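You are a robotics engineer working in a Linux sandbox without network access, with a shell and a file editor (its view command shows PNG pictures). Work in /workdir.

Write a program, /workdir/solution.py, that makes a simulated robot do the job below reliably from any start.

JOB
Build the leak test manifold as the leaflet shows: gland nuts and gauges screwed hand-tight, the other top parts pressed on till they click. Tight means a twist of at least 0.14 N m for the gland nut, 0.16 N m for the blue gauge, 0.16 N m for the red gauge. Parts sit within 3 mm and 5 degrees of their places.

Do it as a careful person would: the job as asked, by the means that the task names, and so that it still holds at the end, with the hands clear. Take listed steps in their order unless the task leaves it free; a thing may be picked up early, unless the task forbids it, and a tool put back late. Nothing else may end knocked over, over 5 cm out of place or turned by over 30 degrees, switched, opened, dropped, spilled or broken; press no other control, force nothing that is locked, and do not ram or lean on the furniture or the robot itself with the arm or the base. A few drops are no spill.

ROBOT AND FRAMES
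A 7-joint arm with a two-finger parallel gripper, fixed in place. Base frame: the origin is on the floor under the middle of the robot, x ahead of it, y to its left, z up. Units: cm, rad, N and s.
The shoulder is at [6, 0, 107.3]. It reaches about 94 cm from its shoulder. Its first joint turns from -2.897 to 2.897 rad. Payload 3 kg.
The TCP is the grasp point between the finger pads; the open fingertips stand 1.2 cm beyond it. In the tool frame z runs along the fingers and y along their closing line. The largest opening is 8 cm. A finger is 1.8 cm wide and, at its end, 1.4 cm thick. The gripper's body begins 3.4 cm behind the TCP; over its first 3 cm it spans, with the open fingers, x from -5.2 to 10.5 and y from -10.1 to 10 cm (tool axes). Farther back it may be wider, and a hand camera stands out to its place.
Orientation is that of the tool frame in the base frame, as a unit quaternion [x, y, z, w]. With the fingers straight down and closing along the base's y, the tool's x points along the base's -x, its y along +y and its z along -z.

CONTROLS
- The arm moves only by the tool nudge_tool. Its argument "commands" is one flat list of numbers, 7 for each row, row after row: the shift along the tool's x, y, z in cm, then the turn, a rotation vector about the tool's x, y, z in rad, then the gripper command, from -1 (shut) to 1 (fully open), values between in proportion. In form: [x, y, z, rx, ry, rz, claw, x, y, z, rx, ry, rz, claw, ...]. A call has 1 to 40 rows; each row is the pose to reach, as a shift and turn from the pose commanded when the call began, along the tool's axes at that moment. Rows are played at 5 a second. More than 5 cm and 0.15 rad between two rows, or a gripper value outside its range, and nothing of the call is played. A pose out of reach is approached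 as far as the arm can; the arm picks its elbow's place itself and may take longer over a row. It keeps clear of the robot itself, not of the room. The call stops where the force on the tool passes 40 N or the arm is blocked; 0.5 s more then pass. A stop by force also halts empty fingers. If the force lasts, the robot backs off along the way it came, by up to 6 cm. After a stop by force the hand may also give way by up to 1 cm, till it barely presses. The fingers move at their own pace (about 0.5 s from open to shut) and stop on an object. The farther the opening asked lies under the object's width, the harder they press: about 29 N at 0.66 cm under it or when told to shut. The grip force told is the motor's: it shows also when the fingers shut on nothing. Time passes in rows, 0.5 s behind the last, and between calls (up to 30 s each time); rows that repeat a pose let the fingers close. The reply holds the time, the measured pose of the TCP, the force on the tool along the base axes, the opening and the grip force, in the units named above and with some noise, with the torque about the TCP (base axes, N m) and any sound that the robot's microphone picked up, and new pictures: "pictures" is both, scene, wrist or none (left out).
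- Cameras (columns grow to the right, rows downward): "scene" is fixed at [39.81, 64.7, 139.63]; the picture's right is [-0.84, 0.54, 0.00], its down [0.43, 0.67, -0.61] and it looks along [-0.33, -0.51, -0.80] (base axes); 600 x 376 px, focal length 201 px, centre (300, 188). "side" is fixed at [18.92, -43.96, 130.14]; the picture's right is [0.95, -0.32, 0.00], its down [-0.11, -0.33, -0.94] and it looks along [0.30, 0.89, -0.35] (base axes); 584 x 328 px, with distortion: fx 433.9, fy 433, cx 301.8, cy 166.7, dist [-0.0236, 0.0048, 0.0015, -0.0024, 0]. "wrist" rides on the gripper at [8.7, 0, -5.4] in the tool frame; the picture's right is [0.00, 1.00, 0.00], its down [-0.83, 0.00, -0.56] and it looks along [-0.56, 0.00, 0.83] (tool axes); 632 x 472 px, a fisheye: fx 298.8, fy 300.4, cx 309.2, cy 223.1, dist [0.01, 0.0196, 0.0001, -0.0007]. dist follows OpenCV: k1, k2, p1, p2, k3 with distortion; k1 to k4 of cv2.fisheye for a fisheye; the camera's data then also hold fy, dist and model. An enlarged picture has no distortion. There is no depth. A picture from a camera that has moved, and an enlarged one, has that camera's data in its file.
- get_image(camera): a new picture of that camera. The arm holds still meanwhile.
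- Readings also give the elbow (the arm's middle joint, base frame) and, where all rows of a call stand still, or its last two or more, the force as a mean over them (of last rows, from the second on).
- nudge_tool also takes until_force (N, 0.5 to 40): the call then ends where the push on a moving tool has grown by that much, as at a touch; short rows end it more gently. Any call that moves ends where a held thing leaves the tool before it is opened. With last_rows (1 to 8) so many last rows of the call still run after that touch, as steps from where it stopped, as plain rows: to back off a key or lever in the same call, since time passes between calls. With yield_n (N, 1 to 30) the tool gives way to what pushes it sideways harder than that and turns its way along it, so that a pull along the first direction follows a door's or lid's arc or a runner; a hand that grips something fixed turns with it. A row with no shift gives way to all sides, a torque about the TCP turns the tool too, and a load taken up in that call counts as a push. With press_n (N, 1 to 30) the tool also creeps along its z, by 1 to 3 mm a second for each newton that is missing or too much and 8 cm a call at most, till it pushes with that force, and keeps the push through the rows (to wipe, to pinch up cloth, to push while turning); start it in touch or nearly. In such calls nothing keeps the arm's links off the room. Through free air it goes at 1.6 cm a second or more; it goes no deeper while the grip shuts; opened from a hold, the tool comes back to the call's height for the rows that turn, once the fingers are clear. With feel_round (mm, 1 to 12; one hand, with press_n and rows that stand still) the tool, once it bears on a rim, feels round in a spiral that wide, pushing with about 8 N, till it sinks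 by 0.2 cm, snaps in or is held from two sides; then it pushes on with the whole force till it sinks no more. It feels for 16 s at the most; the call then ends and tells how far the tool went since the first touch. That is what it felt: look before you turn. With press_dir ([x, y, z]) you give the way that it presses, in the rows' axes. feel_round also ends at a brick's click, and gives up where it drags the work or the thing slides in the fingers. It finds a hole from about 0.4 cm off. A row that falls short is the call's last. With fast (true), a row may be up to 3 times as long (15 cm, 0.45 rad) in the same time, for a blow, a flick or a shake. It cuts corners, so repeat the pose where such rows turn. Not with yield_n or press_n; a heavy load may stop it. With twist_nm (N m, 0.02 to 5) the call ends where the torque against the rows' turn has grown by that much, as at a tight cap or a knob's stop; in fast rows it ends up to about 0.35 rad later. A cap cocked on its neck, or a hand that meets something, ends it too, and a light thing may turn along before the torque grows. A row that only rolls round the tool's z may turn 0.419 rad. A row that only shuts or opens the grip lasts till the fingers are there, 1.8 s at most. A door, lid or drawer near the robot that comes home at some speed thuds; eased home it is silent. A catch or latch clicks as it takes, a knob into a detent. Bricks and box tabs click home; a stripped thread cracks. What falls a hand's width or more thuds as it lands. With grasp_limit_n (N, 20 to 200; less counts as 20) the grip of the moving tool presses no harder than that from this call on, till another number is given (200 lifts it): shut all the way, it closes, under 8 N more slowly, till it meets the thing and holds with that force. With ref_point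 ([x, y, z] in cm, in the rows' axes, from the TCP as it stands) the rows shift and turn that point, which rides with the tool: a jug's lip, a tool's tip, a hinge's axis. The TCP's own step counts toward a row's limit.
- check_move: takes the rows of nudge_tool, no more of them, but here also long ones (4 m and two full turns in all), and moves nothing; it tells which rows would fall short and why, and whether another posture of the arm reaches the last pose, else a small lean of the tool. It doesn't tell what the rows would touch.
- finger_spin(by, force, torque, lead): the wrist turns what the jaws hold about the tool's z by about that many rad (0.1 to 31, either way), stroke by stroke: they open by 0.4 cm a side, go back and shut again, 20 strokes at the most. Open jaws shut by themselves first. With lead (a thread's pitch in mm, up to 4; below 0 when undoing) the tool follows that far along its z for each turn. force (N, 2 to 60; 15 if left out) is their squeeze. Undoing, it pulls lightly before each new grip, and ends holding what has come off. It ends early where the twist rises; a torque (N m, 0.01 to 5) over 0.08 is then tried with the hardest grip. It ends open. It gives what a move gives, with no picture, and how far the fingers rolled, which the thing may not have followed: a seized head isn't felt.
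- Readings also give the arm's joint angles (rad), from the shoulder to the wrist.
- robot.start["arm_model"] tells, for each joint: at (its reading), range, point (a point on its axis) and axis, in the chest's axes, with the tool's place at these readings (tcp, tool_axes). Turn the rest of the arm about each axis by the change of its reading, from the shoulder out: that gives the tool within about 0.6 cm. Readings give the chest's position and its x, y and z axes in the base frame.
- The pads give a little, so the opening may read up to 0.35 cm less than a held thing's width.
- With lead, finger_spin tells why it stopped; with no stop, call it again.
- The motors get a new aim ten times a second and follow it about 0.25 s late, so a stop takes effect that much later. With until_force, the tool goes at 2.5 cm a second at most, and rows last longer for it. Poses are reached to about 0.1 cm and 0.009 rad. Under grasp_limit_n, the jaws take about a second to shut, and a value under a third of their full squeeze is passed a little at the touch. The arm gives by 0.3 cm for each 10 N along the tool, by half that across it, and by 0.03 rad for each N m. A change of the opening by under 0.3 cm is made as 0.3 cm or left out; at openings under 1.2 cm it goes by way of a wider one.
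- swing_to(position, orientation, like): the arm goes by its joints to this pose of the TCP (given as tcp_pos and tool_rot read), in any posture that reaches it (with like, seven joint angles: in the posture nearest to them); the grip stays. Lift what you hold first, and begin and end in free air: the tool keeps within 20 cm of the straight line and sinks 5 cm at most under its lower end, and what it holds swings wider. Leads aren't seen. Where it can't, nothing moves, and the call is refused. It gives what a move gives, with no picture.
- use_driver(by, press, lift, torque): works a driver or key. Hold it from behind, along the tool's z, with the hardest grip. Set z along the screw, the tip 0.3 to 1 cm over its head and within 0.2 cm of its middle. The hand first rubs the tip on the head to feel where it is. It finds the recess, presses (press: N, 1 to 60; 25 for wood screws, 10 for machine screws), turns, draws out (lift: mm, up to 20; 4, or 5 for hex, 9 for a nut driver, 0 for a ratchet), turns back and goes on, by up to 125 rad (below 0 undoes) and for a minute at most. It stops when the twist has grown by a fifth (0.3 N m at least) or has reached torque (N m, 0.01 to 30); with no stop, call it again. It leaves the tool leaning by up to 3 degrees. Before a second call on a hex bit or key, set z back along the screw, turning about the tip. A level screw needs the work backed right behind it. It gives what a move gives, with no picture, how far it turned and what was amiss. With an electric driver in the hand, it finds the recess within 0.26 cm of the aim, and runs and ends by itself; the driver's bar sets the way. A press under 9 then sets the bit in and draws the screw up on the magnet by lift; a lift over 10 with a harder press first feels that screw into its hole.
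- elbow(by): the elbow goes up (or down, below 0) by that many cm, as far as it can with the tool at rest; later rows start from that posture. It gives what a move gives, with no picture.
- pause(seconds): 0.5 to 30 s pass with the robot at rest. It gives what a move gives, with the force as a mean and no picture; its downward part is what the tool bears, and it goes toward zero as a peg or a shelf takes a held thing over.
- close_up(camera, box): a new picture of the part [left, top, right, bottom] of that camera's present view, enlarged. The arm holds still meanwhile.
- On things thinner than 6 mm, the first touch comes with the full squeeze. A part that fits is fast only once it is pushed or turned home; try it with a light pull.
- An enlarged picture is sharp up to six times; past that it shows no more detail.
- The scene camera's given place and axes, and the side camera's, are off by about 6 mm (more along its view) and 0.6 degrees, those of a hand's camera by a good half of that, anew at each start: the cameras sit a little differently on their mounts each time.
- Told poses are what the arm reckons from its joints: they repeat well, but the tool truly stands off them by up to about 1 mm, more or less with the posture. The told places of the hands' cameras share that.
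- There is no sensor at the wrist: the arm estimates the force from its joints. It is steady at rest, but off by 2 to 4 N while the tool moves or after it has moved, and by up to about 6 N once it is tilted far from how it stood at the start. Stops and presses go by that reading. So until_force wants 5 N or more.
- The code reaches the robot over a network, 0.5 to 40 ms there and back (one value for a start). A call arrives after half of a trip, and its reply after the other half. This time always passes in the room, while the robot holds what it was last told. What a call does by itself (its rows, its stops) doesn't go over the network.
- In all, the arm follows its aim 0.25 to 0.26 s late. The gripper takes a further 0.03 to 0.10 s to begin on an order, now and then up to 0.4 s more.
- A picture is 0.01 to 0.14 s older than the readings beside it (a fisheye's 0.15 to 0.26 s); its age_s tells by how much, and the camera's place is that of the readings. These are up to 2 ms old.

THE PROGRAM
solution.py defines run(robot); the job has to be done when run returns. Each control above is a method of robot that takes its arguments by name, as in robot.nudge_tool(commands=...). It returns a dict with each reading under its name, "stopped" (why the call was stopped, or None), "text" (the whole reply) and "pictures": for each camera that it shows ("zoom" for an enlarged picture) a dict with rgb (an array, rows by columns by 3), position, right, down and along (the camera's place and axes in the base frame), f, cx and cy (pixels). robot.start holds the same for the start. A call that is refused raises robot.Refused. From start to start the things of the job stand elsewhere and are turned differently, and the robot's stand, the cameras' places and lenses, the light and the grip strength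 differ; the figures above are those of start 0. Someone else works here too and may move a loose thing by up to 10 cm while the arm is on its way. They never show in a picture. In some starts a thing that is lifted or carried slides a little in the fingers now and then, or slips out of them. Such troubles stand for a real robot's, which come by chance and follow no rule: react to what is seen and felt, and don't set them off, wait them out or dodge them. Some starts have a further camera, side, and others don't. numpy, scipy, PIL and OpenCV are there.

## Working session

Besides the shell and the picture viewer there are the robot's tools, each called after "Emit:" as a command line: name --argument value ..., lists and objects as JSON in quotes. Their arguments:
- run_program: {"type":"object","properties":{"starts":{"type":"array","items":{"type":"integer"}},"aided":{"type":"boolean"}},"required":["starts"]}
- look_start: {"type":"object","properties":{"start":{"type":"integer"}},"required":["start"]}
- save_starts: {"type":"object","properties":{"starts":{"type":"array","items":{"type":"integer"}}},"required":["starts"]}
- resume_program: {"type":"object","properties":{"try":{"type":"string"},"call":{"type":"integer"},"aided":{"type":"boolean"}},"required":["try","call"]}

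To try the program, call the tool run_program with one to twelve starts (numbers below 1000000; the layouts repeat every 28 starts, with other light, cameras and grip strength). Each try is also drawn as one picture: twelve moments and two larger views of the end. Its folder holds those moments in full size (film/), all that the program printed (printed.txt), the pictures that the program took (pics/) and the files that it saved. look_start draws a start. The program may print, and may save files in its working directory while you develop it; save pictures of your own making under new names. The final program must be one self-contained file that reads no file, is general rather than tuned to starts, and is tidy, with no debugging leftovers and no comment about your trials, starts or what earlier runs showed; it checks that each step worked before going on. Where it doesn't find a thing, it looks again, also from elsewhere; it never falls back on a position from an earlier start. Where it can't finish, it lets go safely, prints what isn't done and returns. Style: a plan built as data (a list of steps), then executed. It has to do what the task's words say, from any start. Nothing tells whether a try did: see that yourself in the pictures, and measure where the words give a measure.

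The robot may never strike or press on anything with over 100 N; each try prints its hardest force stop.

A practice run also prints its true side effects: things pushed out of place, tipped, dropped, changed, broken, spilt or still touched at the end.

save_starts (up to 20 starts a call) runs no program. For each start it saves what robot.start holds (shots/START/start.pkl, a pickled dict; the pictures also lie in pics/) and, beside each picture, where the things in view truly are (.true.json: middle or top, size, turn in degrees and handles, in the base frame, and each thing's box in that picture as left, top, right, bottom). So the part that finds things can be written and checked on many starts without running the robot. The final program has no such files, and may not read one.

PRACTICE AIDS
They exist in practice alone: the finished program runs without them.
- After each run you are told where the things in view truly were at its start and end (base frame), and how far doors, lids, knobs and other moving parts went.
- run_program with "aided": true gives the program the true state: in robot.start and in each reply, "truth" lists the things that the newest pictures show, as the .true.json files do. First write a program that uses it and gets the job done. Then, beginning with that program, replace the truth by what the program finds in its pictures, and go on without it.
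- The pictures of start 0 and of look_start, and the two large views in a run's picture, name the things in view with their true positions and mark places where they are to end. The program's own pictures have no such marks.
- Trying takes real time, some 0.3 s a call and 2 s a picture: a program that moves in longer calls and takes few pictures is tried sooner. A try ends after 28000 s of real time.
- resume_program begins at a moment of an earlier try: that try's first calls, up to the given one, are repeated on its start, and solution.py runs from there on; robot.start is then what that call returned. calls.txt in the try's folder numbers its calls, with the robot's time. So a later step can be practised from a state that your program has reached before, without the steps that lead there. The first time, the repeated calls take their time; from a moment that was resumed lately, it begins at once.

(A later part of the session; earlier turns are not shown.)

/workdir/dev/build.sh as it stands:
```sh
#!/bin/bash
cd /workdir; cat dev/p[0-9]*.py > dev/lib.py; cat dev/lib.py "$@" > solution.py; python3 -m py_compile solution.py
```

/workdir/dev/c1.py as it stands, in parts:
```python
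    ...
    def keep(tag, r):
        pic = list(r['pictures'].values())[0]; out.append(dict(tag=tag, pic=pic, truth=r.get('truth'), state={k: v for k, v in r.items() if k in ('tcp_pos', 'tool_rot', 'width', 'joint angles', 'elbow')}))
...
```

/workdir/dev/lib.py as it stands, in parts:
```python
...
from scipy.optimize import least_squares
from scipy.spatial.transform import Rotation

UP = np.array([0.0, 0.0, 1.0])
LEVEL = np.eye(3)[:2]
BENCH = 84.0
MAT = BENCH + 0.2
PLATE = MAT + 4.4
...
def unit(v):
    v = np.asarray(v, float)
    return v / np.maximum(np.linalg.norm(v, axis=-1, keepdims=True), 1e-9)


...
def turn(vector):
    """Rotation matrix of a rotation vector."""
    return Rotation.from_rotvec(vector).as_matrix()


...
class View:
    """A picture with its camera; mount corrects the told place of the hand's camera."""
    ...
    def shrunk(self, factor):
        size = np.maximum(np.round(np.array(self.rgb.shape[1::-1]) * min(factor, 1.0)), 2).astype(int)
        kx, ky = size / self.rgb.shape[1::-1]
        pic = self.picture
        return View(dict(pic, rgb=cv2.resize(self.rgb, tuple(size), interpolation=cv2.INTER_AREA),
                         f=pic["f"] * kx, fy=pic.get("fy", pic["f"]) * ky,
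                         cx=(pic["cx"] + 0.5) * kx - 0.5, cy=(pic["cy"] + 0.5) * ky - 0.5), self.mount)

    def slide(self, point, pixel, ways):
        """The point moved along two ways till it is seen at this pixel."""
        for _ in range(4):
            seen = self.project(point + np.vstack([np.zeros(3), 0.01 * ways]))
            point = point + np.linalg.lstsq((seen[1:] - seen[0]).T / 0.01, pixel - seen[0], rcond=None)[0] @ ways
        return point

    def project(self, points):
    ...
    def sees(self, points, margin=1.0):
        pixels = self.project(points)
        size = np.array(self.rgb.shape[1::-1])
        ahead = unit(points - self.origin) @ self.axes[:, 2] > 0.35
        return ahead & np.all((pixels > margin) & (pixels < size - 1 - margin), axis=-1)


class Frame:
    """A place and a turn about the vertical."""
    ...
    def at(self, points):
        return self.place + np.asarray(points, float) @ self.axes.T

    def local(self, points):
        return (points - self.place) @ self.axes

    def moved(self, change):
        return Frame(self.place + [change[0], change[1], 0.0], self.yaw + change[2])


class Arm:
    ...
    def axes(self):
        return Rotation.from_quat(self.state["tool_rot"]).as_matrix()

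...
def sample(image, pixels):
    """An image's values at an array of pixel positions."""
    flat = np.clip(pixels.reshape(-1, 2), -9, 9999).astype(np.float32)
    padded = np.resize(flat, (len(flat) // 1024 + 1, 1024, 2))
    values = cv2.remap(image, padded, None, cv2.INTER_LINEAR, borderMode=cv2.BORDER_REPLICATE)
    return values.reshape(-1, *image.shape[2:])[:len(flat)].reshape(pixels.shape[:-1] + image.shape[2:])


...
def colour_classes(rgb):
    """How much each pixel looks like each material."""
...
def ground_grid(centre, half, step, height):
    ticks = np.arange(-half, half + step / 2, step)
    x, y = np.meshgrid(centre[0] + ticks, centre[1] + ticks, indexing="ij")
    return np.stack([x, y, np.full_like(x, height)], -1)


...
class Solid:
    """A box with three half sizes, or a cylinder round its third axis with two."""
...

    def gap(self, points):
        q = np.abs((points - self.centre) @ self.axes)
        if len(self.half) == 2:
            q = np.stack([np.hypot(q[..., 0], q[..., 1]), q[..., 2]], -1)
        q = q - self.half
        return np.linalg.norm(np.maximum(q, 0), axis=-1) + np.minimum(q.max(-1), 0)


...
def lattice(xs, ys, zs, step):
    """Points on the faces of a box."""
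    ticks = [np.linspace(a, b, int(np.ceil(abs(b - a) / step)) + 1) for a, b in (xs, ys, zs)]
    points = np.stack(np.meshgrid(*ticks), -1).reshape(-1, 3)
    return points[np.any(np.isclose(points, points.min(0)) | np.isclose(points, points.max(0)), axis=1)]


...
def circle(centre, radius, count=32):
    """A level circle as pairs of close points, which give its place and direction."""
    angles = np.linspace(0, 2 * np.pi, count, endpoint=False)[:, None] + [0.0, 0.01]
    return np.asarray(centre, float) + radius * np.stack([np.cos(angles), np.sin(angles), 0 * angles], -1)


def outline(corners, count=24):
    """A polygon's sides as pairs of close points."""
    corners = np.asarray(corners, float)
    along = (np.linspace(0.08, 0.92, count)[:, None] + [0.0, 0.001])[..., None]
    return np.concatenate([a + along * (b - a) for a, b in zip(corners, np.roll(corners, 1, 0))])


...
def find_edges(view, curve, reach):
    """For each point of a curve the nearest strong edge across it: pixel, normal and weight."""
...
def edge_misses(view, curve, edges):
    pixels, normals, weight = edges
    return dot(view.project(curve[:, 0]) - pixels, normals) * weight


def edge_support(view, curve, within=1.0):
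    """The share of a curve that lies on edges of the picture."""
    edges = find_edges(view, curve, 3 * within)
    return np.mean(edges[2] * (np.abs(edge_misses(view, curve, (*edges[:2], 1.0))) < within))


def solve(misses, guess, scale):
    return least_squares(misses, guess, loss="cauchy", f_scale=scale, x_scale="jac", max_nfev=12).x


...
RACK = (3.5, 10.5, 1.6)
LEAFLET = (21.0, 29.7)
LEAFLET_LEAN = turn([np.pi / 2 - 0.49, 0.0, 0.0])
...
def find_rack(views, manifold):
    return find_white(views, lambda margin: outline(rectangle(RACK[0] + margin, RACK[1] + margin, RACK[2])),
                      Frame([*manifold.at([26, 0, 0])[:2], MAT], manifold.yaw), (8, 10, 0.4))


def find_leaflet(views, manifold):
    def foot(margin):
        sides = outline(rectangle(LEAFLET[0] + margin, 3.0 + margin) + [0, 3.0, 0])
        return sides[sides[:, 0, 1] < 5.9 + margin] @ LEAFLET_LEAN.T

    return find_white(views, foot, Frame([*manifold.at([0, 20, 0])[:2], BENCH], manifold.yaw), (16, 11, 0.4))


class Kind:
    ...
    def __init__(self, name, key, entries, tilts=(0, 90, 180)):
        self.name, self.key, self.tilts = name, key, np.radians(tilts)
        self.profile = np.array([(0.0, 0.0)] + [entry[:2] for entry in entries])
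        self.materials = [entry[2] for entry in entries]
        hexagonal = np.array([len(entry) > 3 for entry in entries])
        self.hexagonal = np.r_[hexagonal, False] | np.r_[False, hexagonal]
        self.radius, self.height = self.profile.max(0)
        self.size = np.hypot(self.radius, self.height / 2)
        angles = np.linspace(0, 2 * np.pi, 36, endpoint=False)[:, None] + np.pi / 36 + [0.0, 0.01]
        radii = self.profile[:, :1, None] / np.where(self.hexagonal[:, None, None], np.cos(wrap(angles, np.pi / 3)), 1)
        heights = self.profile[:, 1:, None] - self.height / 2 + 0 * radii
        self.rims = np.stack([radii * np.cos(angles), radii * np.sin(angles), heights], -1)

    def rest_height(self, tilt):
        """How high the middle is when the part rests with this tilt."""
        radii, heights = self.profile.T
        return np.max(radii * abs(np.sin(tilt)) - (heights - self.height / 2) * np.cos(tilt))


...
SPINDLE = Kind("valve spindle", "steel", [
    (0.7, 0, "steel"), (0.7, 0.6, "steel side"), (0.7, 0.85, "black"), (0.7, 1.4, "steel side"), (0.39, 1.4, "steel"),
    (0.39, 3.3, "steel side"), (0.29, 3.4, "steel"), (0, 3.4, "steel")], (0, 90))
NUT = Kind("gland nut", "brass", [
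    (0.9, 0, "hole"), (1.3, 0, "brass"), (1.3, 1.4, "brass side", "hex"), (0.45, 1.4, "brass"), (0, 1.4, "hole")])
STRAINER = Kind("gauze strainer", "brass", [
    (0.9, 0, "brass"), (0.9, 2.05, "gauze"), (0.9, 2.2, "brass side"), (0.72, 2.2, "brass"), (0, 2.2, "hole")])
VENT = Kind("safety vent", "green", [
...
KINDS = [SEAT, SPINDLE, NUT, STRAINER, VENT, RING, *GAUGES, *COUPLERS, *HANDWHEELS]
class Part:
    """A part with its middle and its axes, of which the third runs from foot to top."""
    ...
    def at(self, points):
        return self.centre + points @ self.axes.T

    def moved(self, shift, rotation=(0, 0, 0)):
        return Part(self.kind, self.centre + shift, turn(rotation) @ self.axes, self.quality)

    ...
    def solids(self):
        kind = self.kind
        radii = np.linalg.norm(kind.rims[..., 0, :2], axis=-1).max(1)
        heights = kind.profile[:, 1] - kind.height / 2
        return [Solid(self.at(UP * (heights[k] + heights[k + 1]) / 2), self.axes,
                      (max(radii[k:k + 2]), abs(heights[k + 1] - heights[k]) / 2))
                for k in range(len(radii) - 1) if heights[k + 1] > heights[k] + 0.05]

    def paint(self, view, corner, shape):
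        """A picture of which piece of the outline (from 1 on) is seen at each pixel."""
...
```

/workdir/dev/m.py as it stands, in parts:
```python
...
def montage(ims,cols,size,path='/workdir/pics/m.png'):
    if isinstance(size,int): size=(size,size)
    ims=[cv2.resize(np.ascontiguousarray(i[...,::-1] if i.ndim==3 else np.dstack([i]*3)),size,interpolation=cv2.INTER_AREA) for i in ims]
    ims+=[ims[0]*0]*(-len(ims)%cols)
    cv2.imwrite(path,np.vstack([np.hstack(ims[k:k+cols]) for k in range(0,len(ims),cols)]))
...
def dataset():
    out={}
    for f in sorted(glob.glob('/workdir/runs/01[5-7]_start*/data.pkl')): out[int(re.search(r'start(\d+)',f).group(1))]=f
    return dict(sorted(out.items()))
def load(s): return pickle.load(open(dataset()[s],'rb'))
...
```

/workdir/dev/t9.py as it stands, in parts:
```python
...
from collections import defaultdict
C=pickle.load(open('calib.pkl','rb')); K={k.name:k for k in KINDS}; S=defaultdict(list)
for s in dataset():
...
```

```bash
cd /workdir/dev && cat > p6_see.py <<'E'


# Usual redness, blueness and brightness, their spreads, and the least that a pixel may count against the material.
MATERIALS = {
    "mat": (0.30, -0.19, 4.15, 0.03, 0.025, 0.22, 0.0),
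    "wood": (0.19, -0.33, 5.02, 0.04, 0.06, 0.25, 0.0),
    "white": (0.0, -0.04, 5.4, 0.025, 0.035, 0.22, -2.5),
    "white side": (0.05, -0.08, 4.65, 0.05, 0.05, 0.35, -1.5),
    "steel": (0.0, -0.01, 4.9, 0.04, 0.035, 0.45, -2.0),
    "steel side": (0.03, -0.03, 4.5, 0.08, 0.07, 0.6, -0.6),
    "brass": (0.11, -0.40, 4.95, 0.06, 0.1, 0.4, -2.5),
    "brass side": (0.27, -0.46, 4.1, 0.13, 0.12, 0.6, -0.7),
    "gauze": (0.18, -0.17, 3.8, 0.06, 0.06, 0.3, -0.7),
    "hole": (0.13, -0.2, 3.4, 0.12, 0.17, 0.55, -1.0),
    "black": (0.08, -0.07, 3.5, 0.05, 0.04, 0.4, -2.0),
    "glass": (0.09, -0.06, 4.0, 0.06, 0.05, 0.35, -1.0),
    "blue": (-0.42, 0.55, 4.6, 0.2, 0.15, 0.4, -2.5),
    "red": (1.2, -0.03, 4.45, 0.35, 0.12, 0.4, -2.5),
    "yellow": (0.2, -1.1, 4.8, 0.08, 0.3, 0.35, -2.5),
    "green": (-0.7, -0.55, 4.15, 0.25, 0.17, 0.45, -2.5)}


def tones(rgb):
    """Redness, blueness and brightness of each pixel, with the light's cast and the exposure taken out."""
    logs = np.log(rgb.astype(np.float32) + 8)
    values = np.stack([logs[..., 0] - logs[..., 1], logs[..., 2] - logs[..., 1], logs.mean(-1)], -1)
    classes = colour_classes(rgb)
    casts = np.concatenate([values[classes[name] > 0.8] - MATERIALS[name][:3] for name in ("mat", "wood")])
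    return values - (np.median(casts, 0) if len(casts) > 0.02 * values[..., 0].size else 0.0)


def likeness(values, material):
    """The log of how likely these tones are for the material."""
    usual, spread = np.reshape(MATERIALS[material][:6], (2, 3))
    return -np.log(spread).sum() - 4.5 * np.log1p((((values - usual) / spread) ** 2).sum(-1) / 6)


def cover(view, solids, margin=0.0):
    """The pixels that show any of these solids."""
    canvas = np.zeros(view.rgb.shape[:2], np.uint8)
    for solid in solids:
        points = solid.skin(margin)
        points = points[(points - view.origin) @ view.axes[:, 2] > 1.0]
        if len(points):
            cv2.fillConvexPoly(canvas, cv2.convexHull(np.round(view.project(points)).astype(np.int32)), 1)
    return canvas > 0


def ground_under(view):
    """The point of the bench's level that each pixel of an enlarged picture looks at."""
    pic = view.picture
    rows, columns = np.indices(view.rgb.shape[:2])
    rays = np.stack([(columns - pic["cx"]) / pic["f"], (rows - pic["cy"]) / pic.get("fy", pic["f"]), 0 * rows + 1], -1)
    rays = rays @ view.axes.T
    return view.origin + rays * (MAT - view.origin[2]) / np.minimum(rays[..., 2:], -0.05)


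class Region:
    """The convex hull of the points of a grid that belong to one stretch of something."""

    def __init__(self, grid, found):
        labels = ndimage.label(ndimage.binary_opening(found, iterations=1))[0]
        largest = labels == np.bincount(labels[labels > 0], minlength=1).argmax()
        self.sides = ConvexHull(grid[largest][:, :2]).equations

    def depth(self, points):
        """How far inside the points are."""
        return -(points[..., :2] @ self.sides[:, :2].T + self.sides[:, 2]).max(-1)


class Evidence:
    """How much each pixel of a picture speaks for each material rather than for what lies behind."""

    def __init__(self, view, backgrounds, blind):
        self.view = view
        values = tones(view.rgb)
        behind = np.full(blind.shape, -np.inf)
        for material, where in backgrounds:
            behind = np.where(where, np.maximum(behind, likeness(values, material)), behind)
        self.blind = blind | np.isinf(behind)
        self.maps = {name: (np.clip(likeness(values, name) - behind, entry[6], 3.0) * ~self.blind).astype(np.float32)
                     for name, entry in MATERIALS.items() if entry[6]}

    def explain(self, part):
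        """Takes a known part's pixels out of the evidence."""
        rest = ~cover(self.view, part.solids(), 0.2)
        for image in self.maps.values():
            image *= rest

    def match(self, part, reach):
        """The weight of evidence for the part where it fits best within reach, its share of the most, and the pixel."""
        pixel = self.view.pixel(part.centre)
        half, reach = int(1.35 * part.kind.size / pixel) + 2, int(reach / pixel) + 1
        middle = self.view.project(part.centre)
        corner = np.round(middle) - half
        pieces = part.paint(self.view, corner, (2 * half + 1,) * 2)
        materials = np.array([""] + part.kind.materials)
        score = 0.0
        for name in set(part.kind.materials):
            window = crop(self.maps[name], corner - reach, 2 * (half + reach) + 1)
            score = score + cv2.matchTemplate(window, (materials == name).astype(np.float32)[pieces], cv2.TM_CCORR)
        best = np.unravel_index(score.argmax(), score.shape)
        return score[best] * pixel ** 2, score[best] / (3.0 * max(np.count_nonzero(pieces), 1)), middle + best[::-1] - reach


def crop(image, corner, size):
    return cv2.warpAffine(image, np.c_[np.eye(2), -corner], (size, size), flags=cv2.INTER_NEAREST)


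def resting(kind, place, steps=16):
    """The part in each of the ways it can rest at this place."""
    for tilt in kind.tilts:
        for yaw in np.arange(steps if abs(np.sin(tilt)) > 0.1 else 1) * 2 * np.pi / steps:
            yield Part(kind, place + UP * kind.rest_height(tilt), turn(UP * yaw) @ turn([0.0, tilt, 0.0]))


def best_rest(evidence, kind, place, reach):
    """The weight of evidence and the part for the likeliest way that it rests near this place."""
    def rated(part, reach):
        weight, quality, pixel = evidence.match(part, reach)
        centre = evidence.view.slide(part.centre, pixel, LEVEL)
        return weight * (1.0 if part.tilt < 0.1 else 0.93), Part(kind, centre, part.axes, quality)

    weight, best = max((rated(part, reach) for part in resting(kind, place)), key=lambda found: found[0])
    if abs(np.sin(best.tilt)) > 0.1:
        return max((rated(best.moved(0.0, UP * yaw), 0.5) for yaw in np.linspace(-0.2, 0.2, 7)), key=lambda found: found[0])
    return weight, best


def find_parts(evidence, kinds):
    """All that looks like one of these kinds of part in a picture."""
    view, found = evidence.view, []
    ground = ground_under(view)
    pixel = view.pixel(ground[tuple(np.array(ground.shape[:2]) // 2)])
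    untried = np.ones(evidence.blind.shape, np.uint8)
    for _ in range(40):
        keys = {key: cv2.GaussianBlur(np.maximum(evidence.maps[key], 0), (0, 0), 0.35 / pixel) for key in {k.key for k in kinds}}
        interest = np.max(list(keys.values()), 0) * untried
        row, column = np.unravel_index(interest.argmax(), interest.shape)
        if interest[row, column] < 0.6:
            break
        cv2.circle(untried, (int(column), int(row)), int(0.9 / pixel), 0, -1)
        near = int(2.0 / pixel)
        weight, part = max((best_rest(evidence, kind, view.slide(ground[row, column] + UP, (column, row), LEVEL) - UP, kind.size)
                            for kind in kinds if crop(keys[kind.key], np.array([column, row]) - near, 2 * near).max() > 0.5),
                           key=lambda rated: rated[0])
        if part.quality > 0.12:
            found.append(part)
            evidence.explain(part)
    return found
E
python3 - <<'E'
s=open('p3_room.py').read()
s=s.replace('''    def gap(self, points):''','''    def skin(self, margin=0.0):
        """Points on the solid's edges, grown by a margin."""
        half = self.half + margin
        if len(half) == 2:
            points = np.vstack([circle(UP * side * half[1], half[0], 16)[:, 0] for side in (-1, 1)])
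        else:
            points = lattice(*np.c_[-half, half], 6.0)
        return self.centre + points @ self.axes.T

    def gap(self, points):''')
open('p3_room.py','w').write(s)
s=open('p0_geometry.py').read()
s=s.replace("from scipy.spatial.transform","from scipy.spatial import ConvexHull\nfrom scipy.spatial.transform")
open('p0_geometry.py','w').write(s)
E
cat > p7_bench.py <<'E'


class Bench:
    """What is known of the workplace: the fixed things, the loose parts and the parts already fitted."""

    def __init__(self, manifold, views):
        self.manifold, self.loose, self.fitted = manifold, [], []
        rack, leaflet = find_rack(views, manifold)[1], find_leaflet(views, manifold)[1]
        self.rack = Solid(rack.at(UP * RACK[2] / 2), rack.axes, (*RACK[:2], RACK[2] / 2))
        sheet = leaflet.axes @ LEAFLET_LEAN
        self.leaflet = Solid(leaflet.place + sheet @ [0, LEAFLET[1] / 2, -2.0], sheet, (LEAFLET[0] + 1, LEAFLET[1] / 2, 2.0))
        self.block = self.box((0, 0), (13.1, 5.2), PLATE)
        self.foot = self.box((0, 0), (15.2, 5.9), MAT + 1.0)
        grid = ground_grid(manifold.place, 55.0, 0.3, MAT)
        classes = [(colour_classes(sample(view.rgb, view.project(grid))), view.sees(grid)) for view in views]
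        mat, wood = (np.max([seen * values[name] for values, seen in classes], 0) > 0.7 for name in ("mat", "wood"))
        self.mat, self.top = Region(grid, mat), Region(grid, ndimage.binary_closing(mat | wood, iterations=2))

    def box(self, middle, half, top):
        """A solid from the bench up, along the manifold's axes."""
        centre = [*self.manifold.at([*middle, 0.0])[:2], (top + BENCH) / 2]
        return Solid(centre, self.manifold.axes, (*half, (top - BENCH) / 2))

    def evidence(self, view, around, detail):
        view = view.shrunk(view.pixel(around) * detail)
        ground = ground_under(view)
        inside, rack = self.mat.depth(ground), cover(view, [self.rack], 0.2)
        blind = cover(view, [self.block, self.foot, self.leaflet] + [s for part in self.fitted for s in part.solids()], 0.25)
        backgrounds = [("mat", inside > -0.7), ("wood", inside < 0.7)] + [(name, rack) for name in ("white", "white side", "hole")]
        return Evidence(view, backgrounds, blind | (self.top.depth(ground) < 0.2))
E
./build.sh; cat > t10.py <<'E'
from lib import *
from m import *
import sys,time
C=pickle.load(open('calib.pkl','rb')); ims=[]
def edges_of(p,v):
    L=p.paint(v,0,v.rgb.shape[:2]); return cv2.morphologyEx(L,cv2.MORPH_GRADIENT,np.ones((2,2),'u1'))>0
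if __name__=='__main__':
  for s in map(int,sys.argv[1:]):
    d=load(s); m,p,yaw=C[s]; b=Bench(Frame(p,yaw),[View(v['pic'],m) for v in d['views'] if v['tag']=='full']); t0=time.time()
    for v in d['views']:
        if v['tag']!='tile': continue
        V=View(v['pic'],m); e=b.evidence(V,ground_under(V)[316,316],11); P=find_parts(e,KINDS); im=V.rgb.copy()
        bl=cv2.resize(e.blind.astype('u1'),(632,632))>0; im[bl]=im[bl]//2
        for q in P:
            im[edges_of(q,V)]=(0,255,0); u=V.project(q.centre).astype(int); cv2.putText(im,'%s %d'%(q.kind.name.split()[1][:4],100*q.quality),(int(u[0])-50,int(u[1])-28),0,.8,(255,255,0),2)
        ims.append(im)
    print(s,time.time()-t0)
  montage(ims,3,440)
E
rm -f ../pics/m.png; python3 t10.py 8
```

```text
8 65.76353120803833
```

View /workdir/pics/m.png

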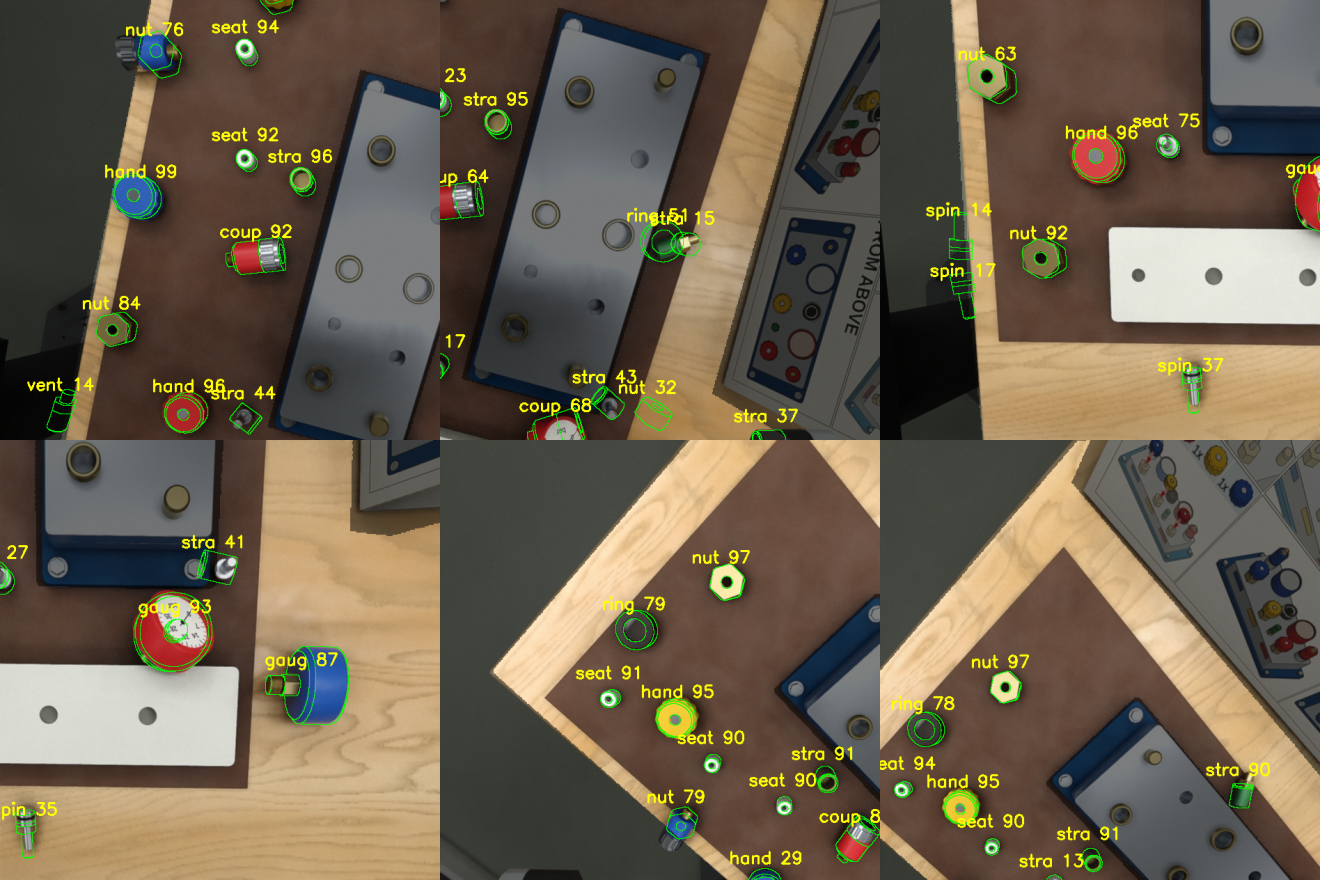

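```bash
cd /workdir/dev && python3 - <<'E'
s=open('p6_see.py').read()
a=s.index('        values = tones(view.rgb)\n        behind'); b=s.index('    def explain')
s=s[:a]+'''        values = tones(view.rgb)
        odds = {name: likeness(values, name) for name in MATERIALS}
        behind = np.max([np.where(where, odds[name], -np.inf) for name, where in backgrounds], 0)
        rival = np.maximum(behind, np.max(list(odds.values()), 0) - 3.0)
        self.maps = {name: (np.clip(odds[name] - rival, entry[6], 3.0) * ~blind).astype(np.float32)
                     for name, entry in MATERIALS.items() if entry[6]}

'''+s[b:]
s=s.replace("np.ones(evidence.blind.shape, np.uint8)","np.ones(ground.shape[:2], np.uint8)")
a=s.index('    def rated(part, reach)'); b=s.index('def find_parts')
s=s[:a]+'''    def best(parts, reach):
        weight, quality, pixel, part = max(((*evidence.match(part, reach), part) for part in parts),
                                           key=lambda found: found[0] * (1.0 if found[3].tilt < 0.1 else 0.93))
        return weight, Part(kind, evidence.view.slide(part.centre, pixel, LEVEL), part.axes, quality)

    weight, part = best(resting(kind, place), reach)
    if abs(np.sin(part.tilt)) > 0.1:
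        weight, part = best([part.moved(0.0, UP * yaw) for yaw in np.linspace(-0.2, 0.2, 7)], 0.5)
    return weight * (1.0 if part.tilt < 0.1 else 0.93), part


'''+s[b:]
s=s.replace("if part.quality > 0.12:","if part.quality > 0.1:")
open('p6_see.py','w').write(s)
s=open('p7_bench.py').read()
s=s.replace("(self.top.depth(ground) < 0.2)","(self.top.depth(ground) < 0.6)")
open('p7_bench.py','w').write(s)
E
sed -i "s/bl=cv2.resize(e.blind.astype('u1'),(632,632))>0; im\[bl\]=im\[bl\]\/\/2/pass/; s/316\],11)/316],10)/" t10.py
./build.sh; cat > t11.py <<'E'
from lib import *
from m import *
import sys,time
from multiprocessing import Pool
cv2.setNumThreads(1)
C=pickle.load(open('calib.pkl','rb'))
def one(s):
    d=load(s); m,p,yaw=C[s]; b=Bench(Frame(p,yaw),[View(v['pic'],m) for v in d['views'] if v['tag']=='full']); t0=time.time(); out=[]
    for k,v in enumerate(d['views']):
        if v['tag']!='tile': continue
        V=View(v['pic'],m); e=b.evidence(V,ground_under(V)[316,316],10)
        for q in find_parts(e,KINDS):
            if V.sees(q.centre,q.kind.size/V.pixel(q.centre)*.8): out.append((k,q))
    return s,out,time.time()-t0
if __name__=='__main__':
    R={}; ims=[]
    for s,out,t in Pool(2).imap(one,list(dataset())):
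        d=load(s); R[s]=out; keep=[]
        for k,q in sorted(out,key=lambda x:-x[1].quality):
            if all(np.linalg.norm((q.centre-o.centre)[:2])>.8*(q.kind.radius+o.kind.radius) for _,o in keep): keep.append((k,q))
        msg=[]; used=[]; low=1
        for t_ in d['things']:
            c=[(k,q) for k,q in keep if np.linalg.norm((q.centre-t_['centre'])[:2])<1.3]
            if not c or c[0][1].kind.name!=t_['name'] or abs(np.degrees(c[0][1].tilt)-t_['tilt'])>20:
                msg.append('%s/%d->%s'%(t_['name'].split()[1],t_['tilt'],'%s/%d q%d'%(c[0][1].kind.name.split()[1],np.degrees(c[0][1].tilt),100*c[0][1].quality) if c else None))
            else: low=min(low,c[0][1].quality)
            used+=[id(x[1]) for x in c]
        print(s,'%.0fs low %.2f'%(t,low),msg,'extra',['%s%d'%(q.kind.name.split()[1][:4],100*q.quality) for k,q in keep if id(q) not in used],flush=True)
    pickle.dump(R,open('found.pkl','wb'))
E
OMP_NUM_THREADS=1 OPENBLAS_NUM_THREADS=1 python3 t11.py
```

```text
0 9s low 0.33 [] extra ['hand96', 'hand91', 'hand78', 'nut54', 'nut39']
1 13s low 0.36 [] extra ['hand93', 'hand88', 'hand81']
2 8s low 0.41 ['strainer/0->strainer/180 q69'] extra ['hand96', 'hand95', 'hand94', 'spin74', 'spin60', 'spin56', 'nut43', 'spin39', 'spin38', 'spin32', 'spin27', 'spin24', 'spin14']
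4 14s low 0.36 [] extra ['hand95', 'hand93', 'nut50', 'spin44', 'spin40', 'spin34', 'spin30', 'spin28', 'nut26', 'nut25', 'spin23', 'stra17', 'spin17', 'nut12', 'stra10', 'nut10', 'nut10', 'stra10', 'spin10']
5 12s low 0.16 ['spindle/98->spindle/0 q10', 'strainer/0->strainer/180 q43'] extra ['hand96', 'hand96']
6 8s low 0.30 ['strainer/0->strainer/180 q78'] extra ['hand96', 'hand95', 'hand95']
7 10s low 0.37 ['seat/0->spindle/0 q67', 'strainer/0->strainer/180 q74'] extra ['hand96', 'hand94', 'hand93']
8 10s low 0.40 ['spindle/98->spindle/0 q15', 'strainer/0->strainer/180 q82'] extra ['hand95', 'hand93', 'nut32']
9 8s low 0.29 [] extra ['hand96', 'hand95', 'hand95']
11 11s low 0.39 ['strainer/0->strainer/180 q65'] extra ['hand93', 'hand93', 'hand87', 'hand49']
12 12s low 0.16 [] extra ['hand96', 'hand96', 'hand94', 'spin94', 'spin84', 'ring71', 'spin69', 'spin63', 'spin59', 'spin59', 'spin58', 'spin55', 'spin53', 'ring50', 'spin48', 'nut46', 'spin46', 'nut41', 'spin33', 'ring31', 'nut30', 'nut29', 'nut25', 'nut22', 'spin21', 'nut20', 'nut18', 'spin18', 'nut11']
14 6s low 0.48 ['strainer/0->strainer/180 q62'] extra ['hand95', 'hand94', 'nut53']
17 13s low 0.28 ['strainer/0->strainer/180 q25'] extra ['hand96', 'hand95', 'hand82', 'seat51', 'nut38', 'stra35', 'nut32', 'nut29', 'nut27', 'nut23', 'nut17', 'stra14', 'nut13', 'nut12', 'stra10', 'stra10']
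18 11s low 0.17 [] extra ['hand96', 'hand95', 'hand94', 'spin45', 'spin39', 'spin32', 'spin32', 'spin13', 'ring12']
20 9s low 0.25 [] extra ['hand96', 'hand95', 'hand94', 'spin65', 'spin61', 'spin54', 'spin50', 'spin49', 'spin35', 'spin28']
22 8s low 0.26 ['nut/0->seat/0 q54'] extra ['hand97', 'hand95', 'hand94', 'nut45']
26 9s low 0.53 ['strainer/0->strainer/180 q71'] extra ['hand97', 'hand96', 'hand94', 'nut50', 'spin20', 'spin15']
```

```bash
cd /workdir/dev && cat > t12.py <<'E'
from lib import *
from m import *
from t10 import edges_of
import sys
C=pickle.load(open('calib.pkl','rb')); R=pickle.load(open('found.pkl','rb')); ims=[]
for s,out in R.items():
    d=load(s); n=0
    for k,q in sorted(out,key=lambda x:-x[1].quality):
        t=min(d['things'],key=lambda t:np.linalg.norm((q.centre-t['centre'])[:2])); dist=np.linalg.norm((q.centre-t['centre'])[:2])
        if (dist<1.3 and t['name']==q.kind.name) or ('hand' in q.kind.name and q.quality>.7) or q.quality<.25 or n>=3: continue
        n+=1; V=View(d['views'][k]['pic'],C[s][0]); im=V.rgb.copy(); im[edges_of(q,V)]=(0,255,0)
        c=crop(im,V.project(q.centre).round()-75,150); cv2.putText(c,'%d %s %d'%(s,q.kind.name.split()[1][:4],100*q.quality),(2,14),0,.55,(255,255,0),1); ims.append(c)
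montage(ims[:40],10,140)
E
rm -f ../pics/m.png; python3 t12.py
```

```text
(no output)
```

View /workdir/pics/m.png

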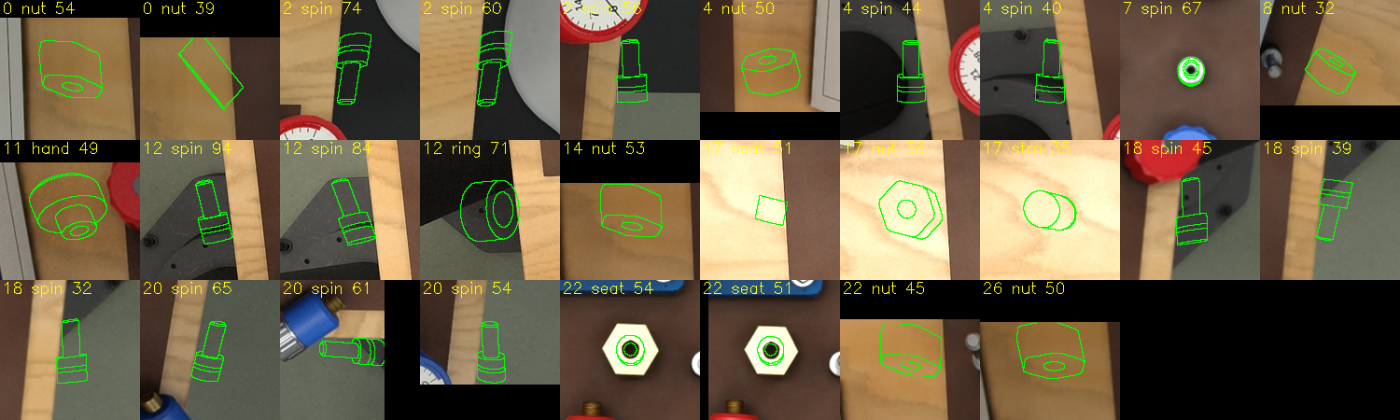

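```bash
cd /workdir/dev
python3 - <<'E'
s=open('p5_parts.py').read()
s=s.replace("[:, None] + np.pi / 36 + [0.0, 0.01]","[:, None] + [0.0, 0.01]")
s=s.replace('(0.72, 2.2, "brass"), (0, 2.2, "hole")','(0.72, 2.2, "brass"), (0, 2.2, "inside")')
s+='''
    def edges(self, view, hidden=None):
        """The rims and outlines that the picture should show, in the part's own frame."""
        rims = self.kind.rims
        eye = (view.origin - self.centre) @ self.axes
        sideways = (rims[:, :, 0, :2] @ [-eye[1], eye[0]]) / (eye[:2] @ eye[:2] - rims[:, :, 0, :2] @ eye[:2] + 1e-6)
        curves, owners = [rims[1:-1].reshape(-1, 2, 3)], [np.repeat(np.arange(1, len(rims) - 1), 36)]
        for k in np.flatnonzero(np.diff(self.kind.profile[:, 1]) > 0.2):
            if np.hypot(*eye[:2]) > 1.5 * self.kind.radius:
                for side in (sideways[k].argmin(), sideways[k].argmax()):
                    count = int(np.linalg.norm(rims[k + 1, side, 0] - rims[k, side, 0]) * 8) + 1
                    curves.append(outline(rims[k:k + 2, side, 0], count)[:count])
                    owners.append(np.full(count, k + 0.5))
        curve, owners = np.concatenate(curves), np.concatenate(owners)
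        pixels = view.project(self.at(curve))
        across = 1.5 * unit(pixels[:, 1] - pixels[:, 0])[:, ::-1] * [1, -1]
        pieces = self.paint(view, 0, view.rgb.shape[:2])
        one, other = (sample(pieces, np.round(pixels[:, 0] + way * across)) for way in (-1, 1))
        seen = (one != other) & (np.minimum(np.abs(one - 0.5 - owners), np.abs(other - 0.5 - owners)) < 0.6)
        if hidden is not None:
            seen &= sample(hidden.astype(np.uint8), pixels[:, 0]) == 0
        return curve[seen & view.sees(self.at(curve[:, 0]), 3)]


def fit_part(view, part, hidden, loose, reaches):
    """The part moved onto the picture's edges; loose tells how freely it may shift and turn on each axis."""
    pixel, change = view.pixel(part.centre), np.zeros(6)
    for reach in np.maximum(np.array(reaches) / pixel, 1.5):
        curve = part.moved(change[:3], change[3:]).edges(view, hidden)
        if len(curve) < 12:
            break
        edges = find_edges(view, part.moved(change[:3], change[3:]).at(curve), reach)
        scale = max(0.5, reach / 4)
        change = solve(lambda x: np.r_[edge_misses(view, part.moved(x[:3], x[3:]).at(curve), edges) / scale,
                                       np.tile(0.5 * x / loose, 8)], change, 1.0)
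    return part.moved(change[:3], change[3:])


def part_support(view, part, hidden, within):
    curve = part.edges(view, hidden)
    return edge_support(view, part.at(curve), max(within / view.pixel(part.centre), 0.6)) if len(curve) > 12 else 0.0
'''
open('p5_parts.py','w').write(s)
s=open('p7_bench.py').read()
s=s.replace('''        mat, wood = (np.max([seen * values[name] for values, seen in classes], 0) > 0.7 for name in ("mat", "wood"))
''','''        mat, wood = (np.sum([seen * (values[name] - 0.6) for values, seen in classes], 0) > 0 for name in ("mat", "wood"))
''').replace("view.sees(grid)) for","view.sees(grid) & (view.project(grid)[..., 1] < FREE_ROWS))\n                   for").replace("\n\nclass Bench","\n\nFREE_ROWS = 280\n\n\nclass Bench")
open('p7_bench.py','w').write(s)
s=open('p6_see.py').read()
s=s.replace('    "black":','    "inside": (0.13, -0.4, 3.8, 0.1, 0.15, 0.55, -1.0),\n    "black":')
open('p6_see.py','w').write(s)
E
./build.sh; cat > t13.py <<'E'
# fits every truly known part in tiles and close views, gathers colours
from lib import *
from m import *
from collections import defaultdict
from multiprocessing import Pool
cv2.setNumThreads(1)
C=pickle.load(open('calib.pkl','rb')); R=pickle.load(open('found.pkl','rb')); K={k.name:k for k in KINDS}
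def one(s):
    d=load(s); m,p,yaw=C[s]; b=Bench(Frame(p,yaw),[View(v['pic'],m) for v in d['views'] if v['tag']=='full']); S=defaultdict(list); parts=[]
    for v in d['views']:
        if v['tag']!='close': continue
        t=v['of']; k=K[t['name']]; V=View(v['pic'],m); c=np.array(t['centre']); hid=cover(V,[b.block,b.foot],.1); W=V.shrunk(V.pixel(c)*40); hw=cover(W,[b.block,b.foot],.1)
        tl=np.radians(t['tilt']); e=b.evidence(V,c,12)
        cand=[Part(k,c,turn(UP*y)@turn([0,tl,0])) for y in (np.arange(48)*np.pi/24 if t['tilt']>3 else np.arange(6)*np.pi/18 if k is NUT else [0])]
        if t['tilt']>30: cand=sorted(cand,key=lambda q:-e.match(q,.2)[0])[:3]
        elif t['tilt']>3: cand=cand[::4]
        fits=[fit_part(W,q,hw,np.array([.3,.3,.05,.03,.03,.3]),(.2,.1,.06)) for q in cand]
        q=max(fits,key=lambda q:part_support(W,q,hw,.03)); parts.append(q)
    parts+=[q for k,q in R[s] if 'hand' in q.kind.name and q.quality>.75 and q.tilt<.1]
    for v in d['views']:
        if v['tag'] not in('close','tile'): continue
        V=View(v['pic'],m); V=V.shrunk(V.pixel(ground_under(V)[316,316])*10); F=tones(V.rgb); g=ground_under(V)
        bl=cover(V,[b.block,b.foot,b.leaflet],.3); free=~bl&~cover(V,[b.rack],.3)&(b.top.depth(g)>.7)&(np.abs(b.manifold.local(g)[...,0])<36)&(b.manifold.local(g)[...,1]<17)
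        for q in parts:
            if not V.sees(q.centre,-30): continue
            L=q.paint(V,0,F.shape[:2]); free&=~ndimage.binary_dilation(L>0,iterations=2); names=np.array(['']+q.kind.materials)[L]
            for n in set(q.kind.materials):
                mk=(names==n)&~bl; er=ndimage.binary_erosion(mk); mk=er if er.sum()>.3*mk.sum() else mk
                if mk.sum()>3: S[n].append(F[mk][np.random.randint(mk.sum(),size=12*(4 if q.tilt>.5 and q.kind is SPINDLE else 1))])
        if v['tag']=='tile':
          for n,mk in (('mat',free&(b.mat.depth(g)>.6)),('wood',free&(b.mat.depth(g)<-.6))):
            if mk.sum()>500: S[n].append(F[mk][np.random.randint(mk.sum(),size=300)])
    return s,parts,{n:np.concatenate(x) for n,x in S.items()}
if __name__=='__main__':
    out=Pool(2).map(one,list(dataset())); pickle.dump(out,open('colours.pkl','wb'))
E
OMP_NUM_THREADS=1 OPENBLAS_NUM_THREADS=1 python3 t13.py && cat > t14.py <<'E'
from lib import *
from m import *
out=pickle.load(open('colours.pkl','rb'))
def em(X,k):
    rs=np.random.RandomState(0); o=np.argsort(X[:,2]); mu=np.array([X[c].mean(0) for c in np.array_split(o,k)]); sd=np.tile(X.std(0),(k,1)); w=np.ones(k)/k
    for _ in range(60):
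        d2=(((X[:,None]-mu)/sd)**2).sum(-1); L=np.log(w)-np.log(sd).sum(1)-4.5*np.log1p(d2/6); r=np.exp(L-L.max(1,keepdims=True)); r/=r.sum(1,keepdims=True); u=r*9/(6+d2)
        w=r.mean(0); mu=(u.T@X)/u.sum(0)[:,None]; sd=np.sqrt(np.stack([(u[:,j,None]*(X-mu[j])**2).sum(0)/r[:,j].sum() for j in range(k)])+np.array([.015,.015,.08])**2)
    return w,mu,sd,np.log(np.exp(L).sum(1)).mean()
for n in MATERIALS:
    X=np.concatenate([S[n] for _,_,S in out if n in S]); X=X[np.random.randint(len(X),size=6000)]
    k=3 if n in('wood',) else 2 if n in ('mat','brass','brass side','steel side','steel','white','hole','black') else 1
    w,mu,sd,l=em(X,k); print(n,[(round(float(a),2),*b.round(2).tolist(),*c.round(2).tolist()) for a,b,c in zip(w,mu,sd)])
E
python3 t14.py
```

```text
mat [(0.02, 0.27, -0.15, 3.69, 0.03, 0.03, 0.24), (0.98, 0.3, -0.19, 4.12, 0.03, 0.03, 0.15)]
wood [(0.04, 0.31, -0.2, 4.08, 0.03, 0.03, 0.15), (0.53, 0.2, -0.36, 5.01, 0.02, 0.04, 0.11), (0.43, 0.17, -0.28, 5.1, 0.03, 0.04, 0.11)]
white [(0.08, 0.27, 0.11, 4.55, 0.66, 0.29, 0.32), (0.92, 0.0, -0.03, 5.33, 0.02, 0.03, 0.18)]
white side [(1.0, 0.07, -0.07, 4.44, 0.05, 0.03, 0.27)]
steel [(0.18, 0.17, -0.14, 4.47, 0.17, 0.2, 0.3), (0.82, -0.01, 0.01, 4.95, 0.03, 0.03, 0.37)]
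steel side [(0.39, 0.25, -0.14, 3.7, 0.07, 0.06, 0.32), (0.61, 0.01, 0.0, 4.75, 0.04, 0.03, 0.36)]
brass [(0.33, 0.32, -0.4, 3.73, 0.08, 0.15, 0.27), (0.67, 0.11, -0.38, 4.92, 0.04, 0.07, 0.28)]
brass side [(0.65, 0.37, -0.45, 3.51, 0.08, 0.16, 0.24), (0.35, 0.18, -0.45, 4.29, 0.06, 0.16, 0.39)]
gauze [(1.0, 0.18, -0.17, 3.71, 0.06, 0.06, 0.21)]
hole [(0.61, 0.24, -0.23, 3.1, 0.1, 0.2, 0.5), (0.39, 0.01, -0.06, 4.28, 0.03, 0.03, 0.44)]
inside [(1.0, 0.16, -0.47, 3.89, 0.04, 0.1, 0.63)]
black [(0.71, 0.26, -0.15, 3.34, 0.05, 0.04, 0.29), (0.29, 0.08, -0.07, 3.71, 0.04, 0.03, 0.42)]
glass [(1.0, 0.09, -0.06, 3.91, 0.03, 0.03, 0.22)]
blue [(1.0, -0.48, 0.57, 4.45, 0.15, 0.1, 0.33)]
red [(1.0, 1.29, 0.02, 4.27, 0.25, 0.05, 0.36)]
yellow [(1.0, 0.2, -1.3, 4.74, 0.04, 0.28, 0.29)]
green [(1.0, -0.75, -0.56, 4.26, 0.15, 0.09, 0.27)]
```

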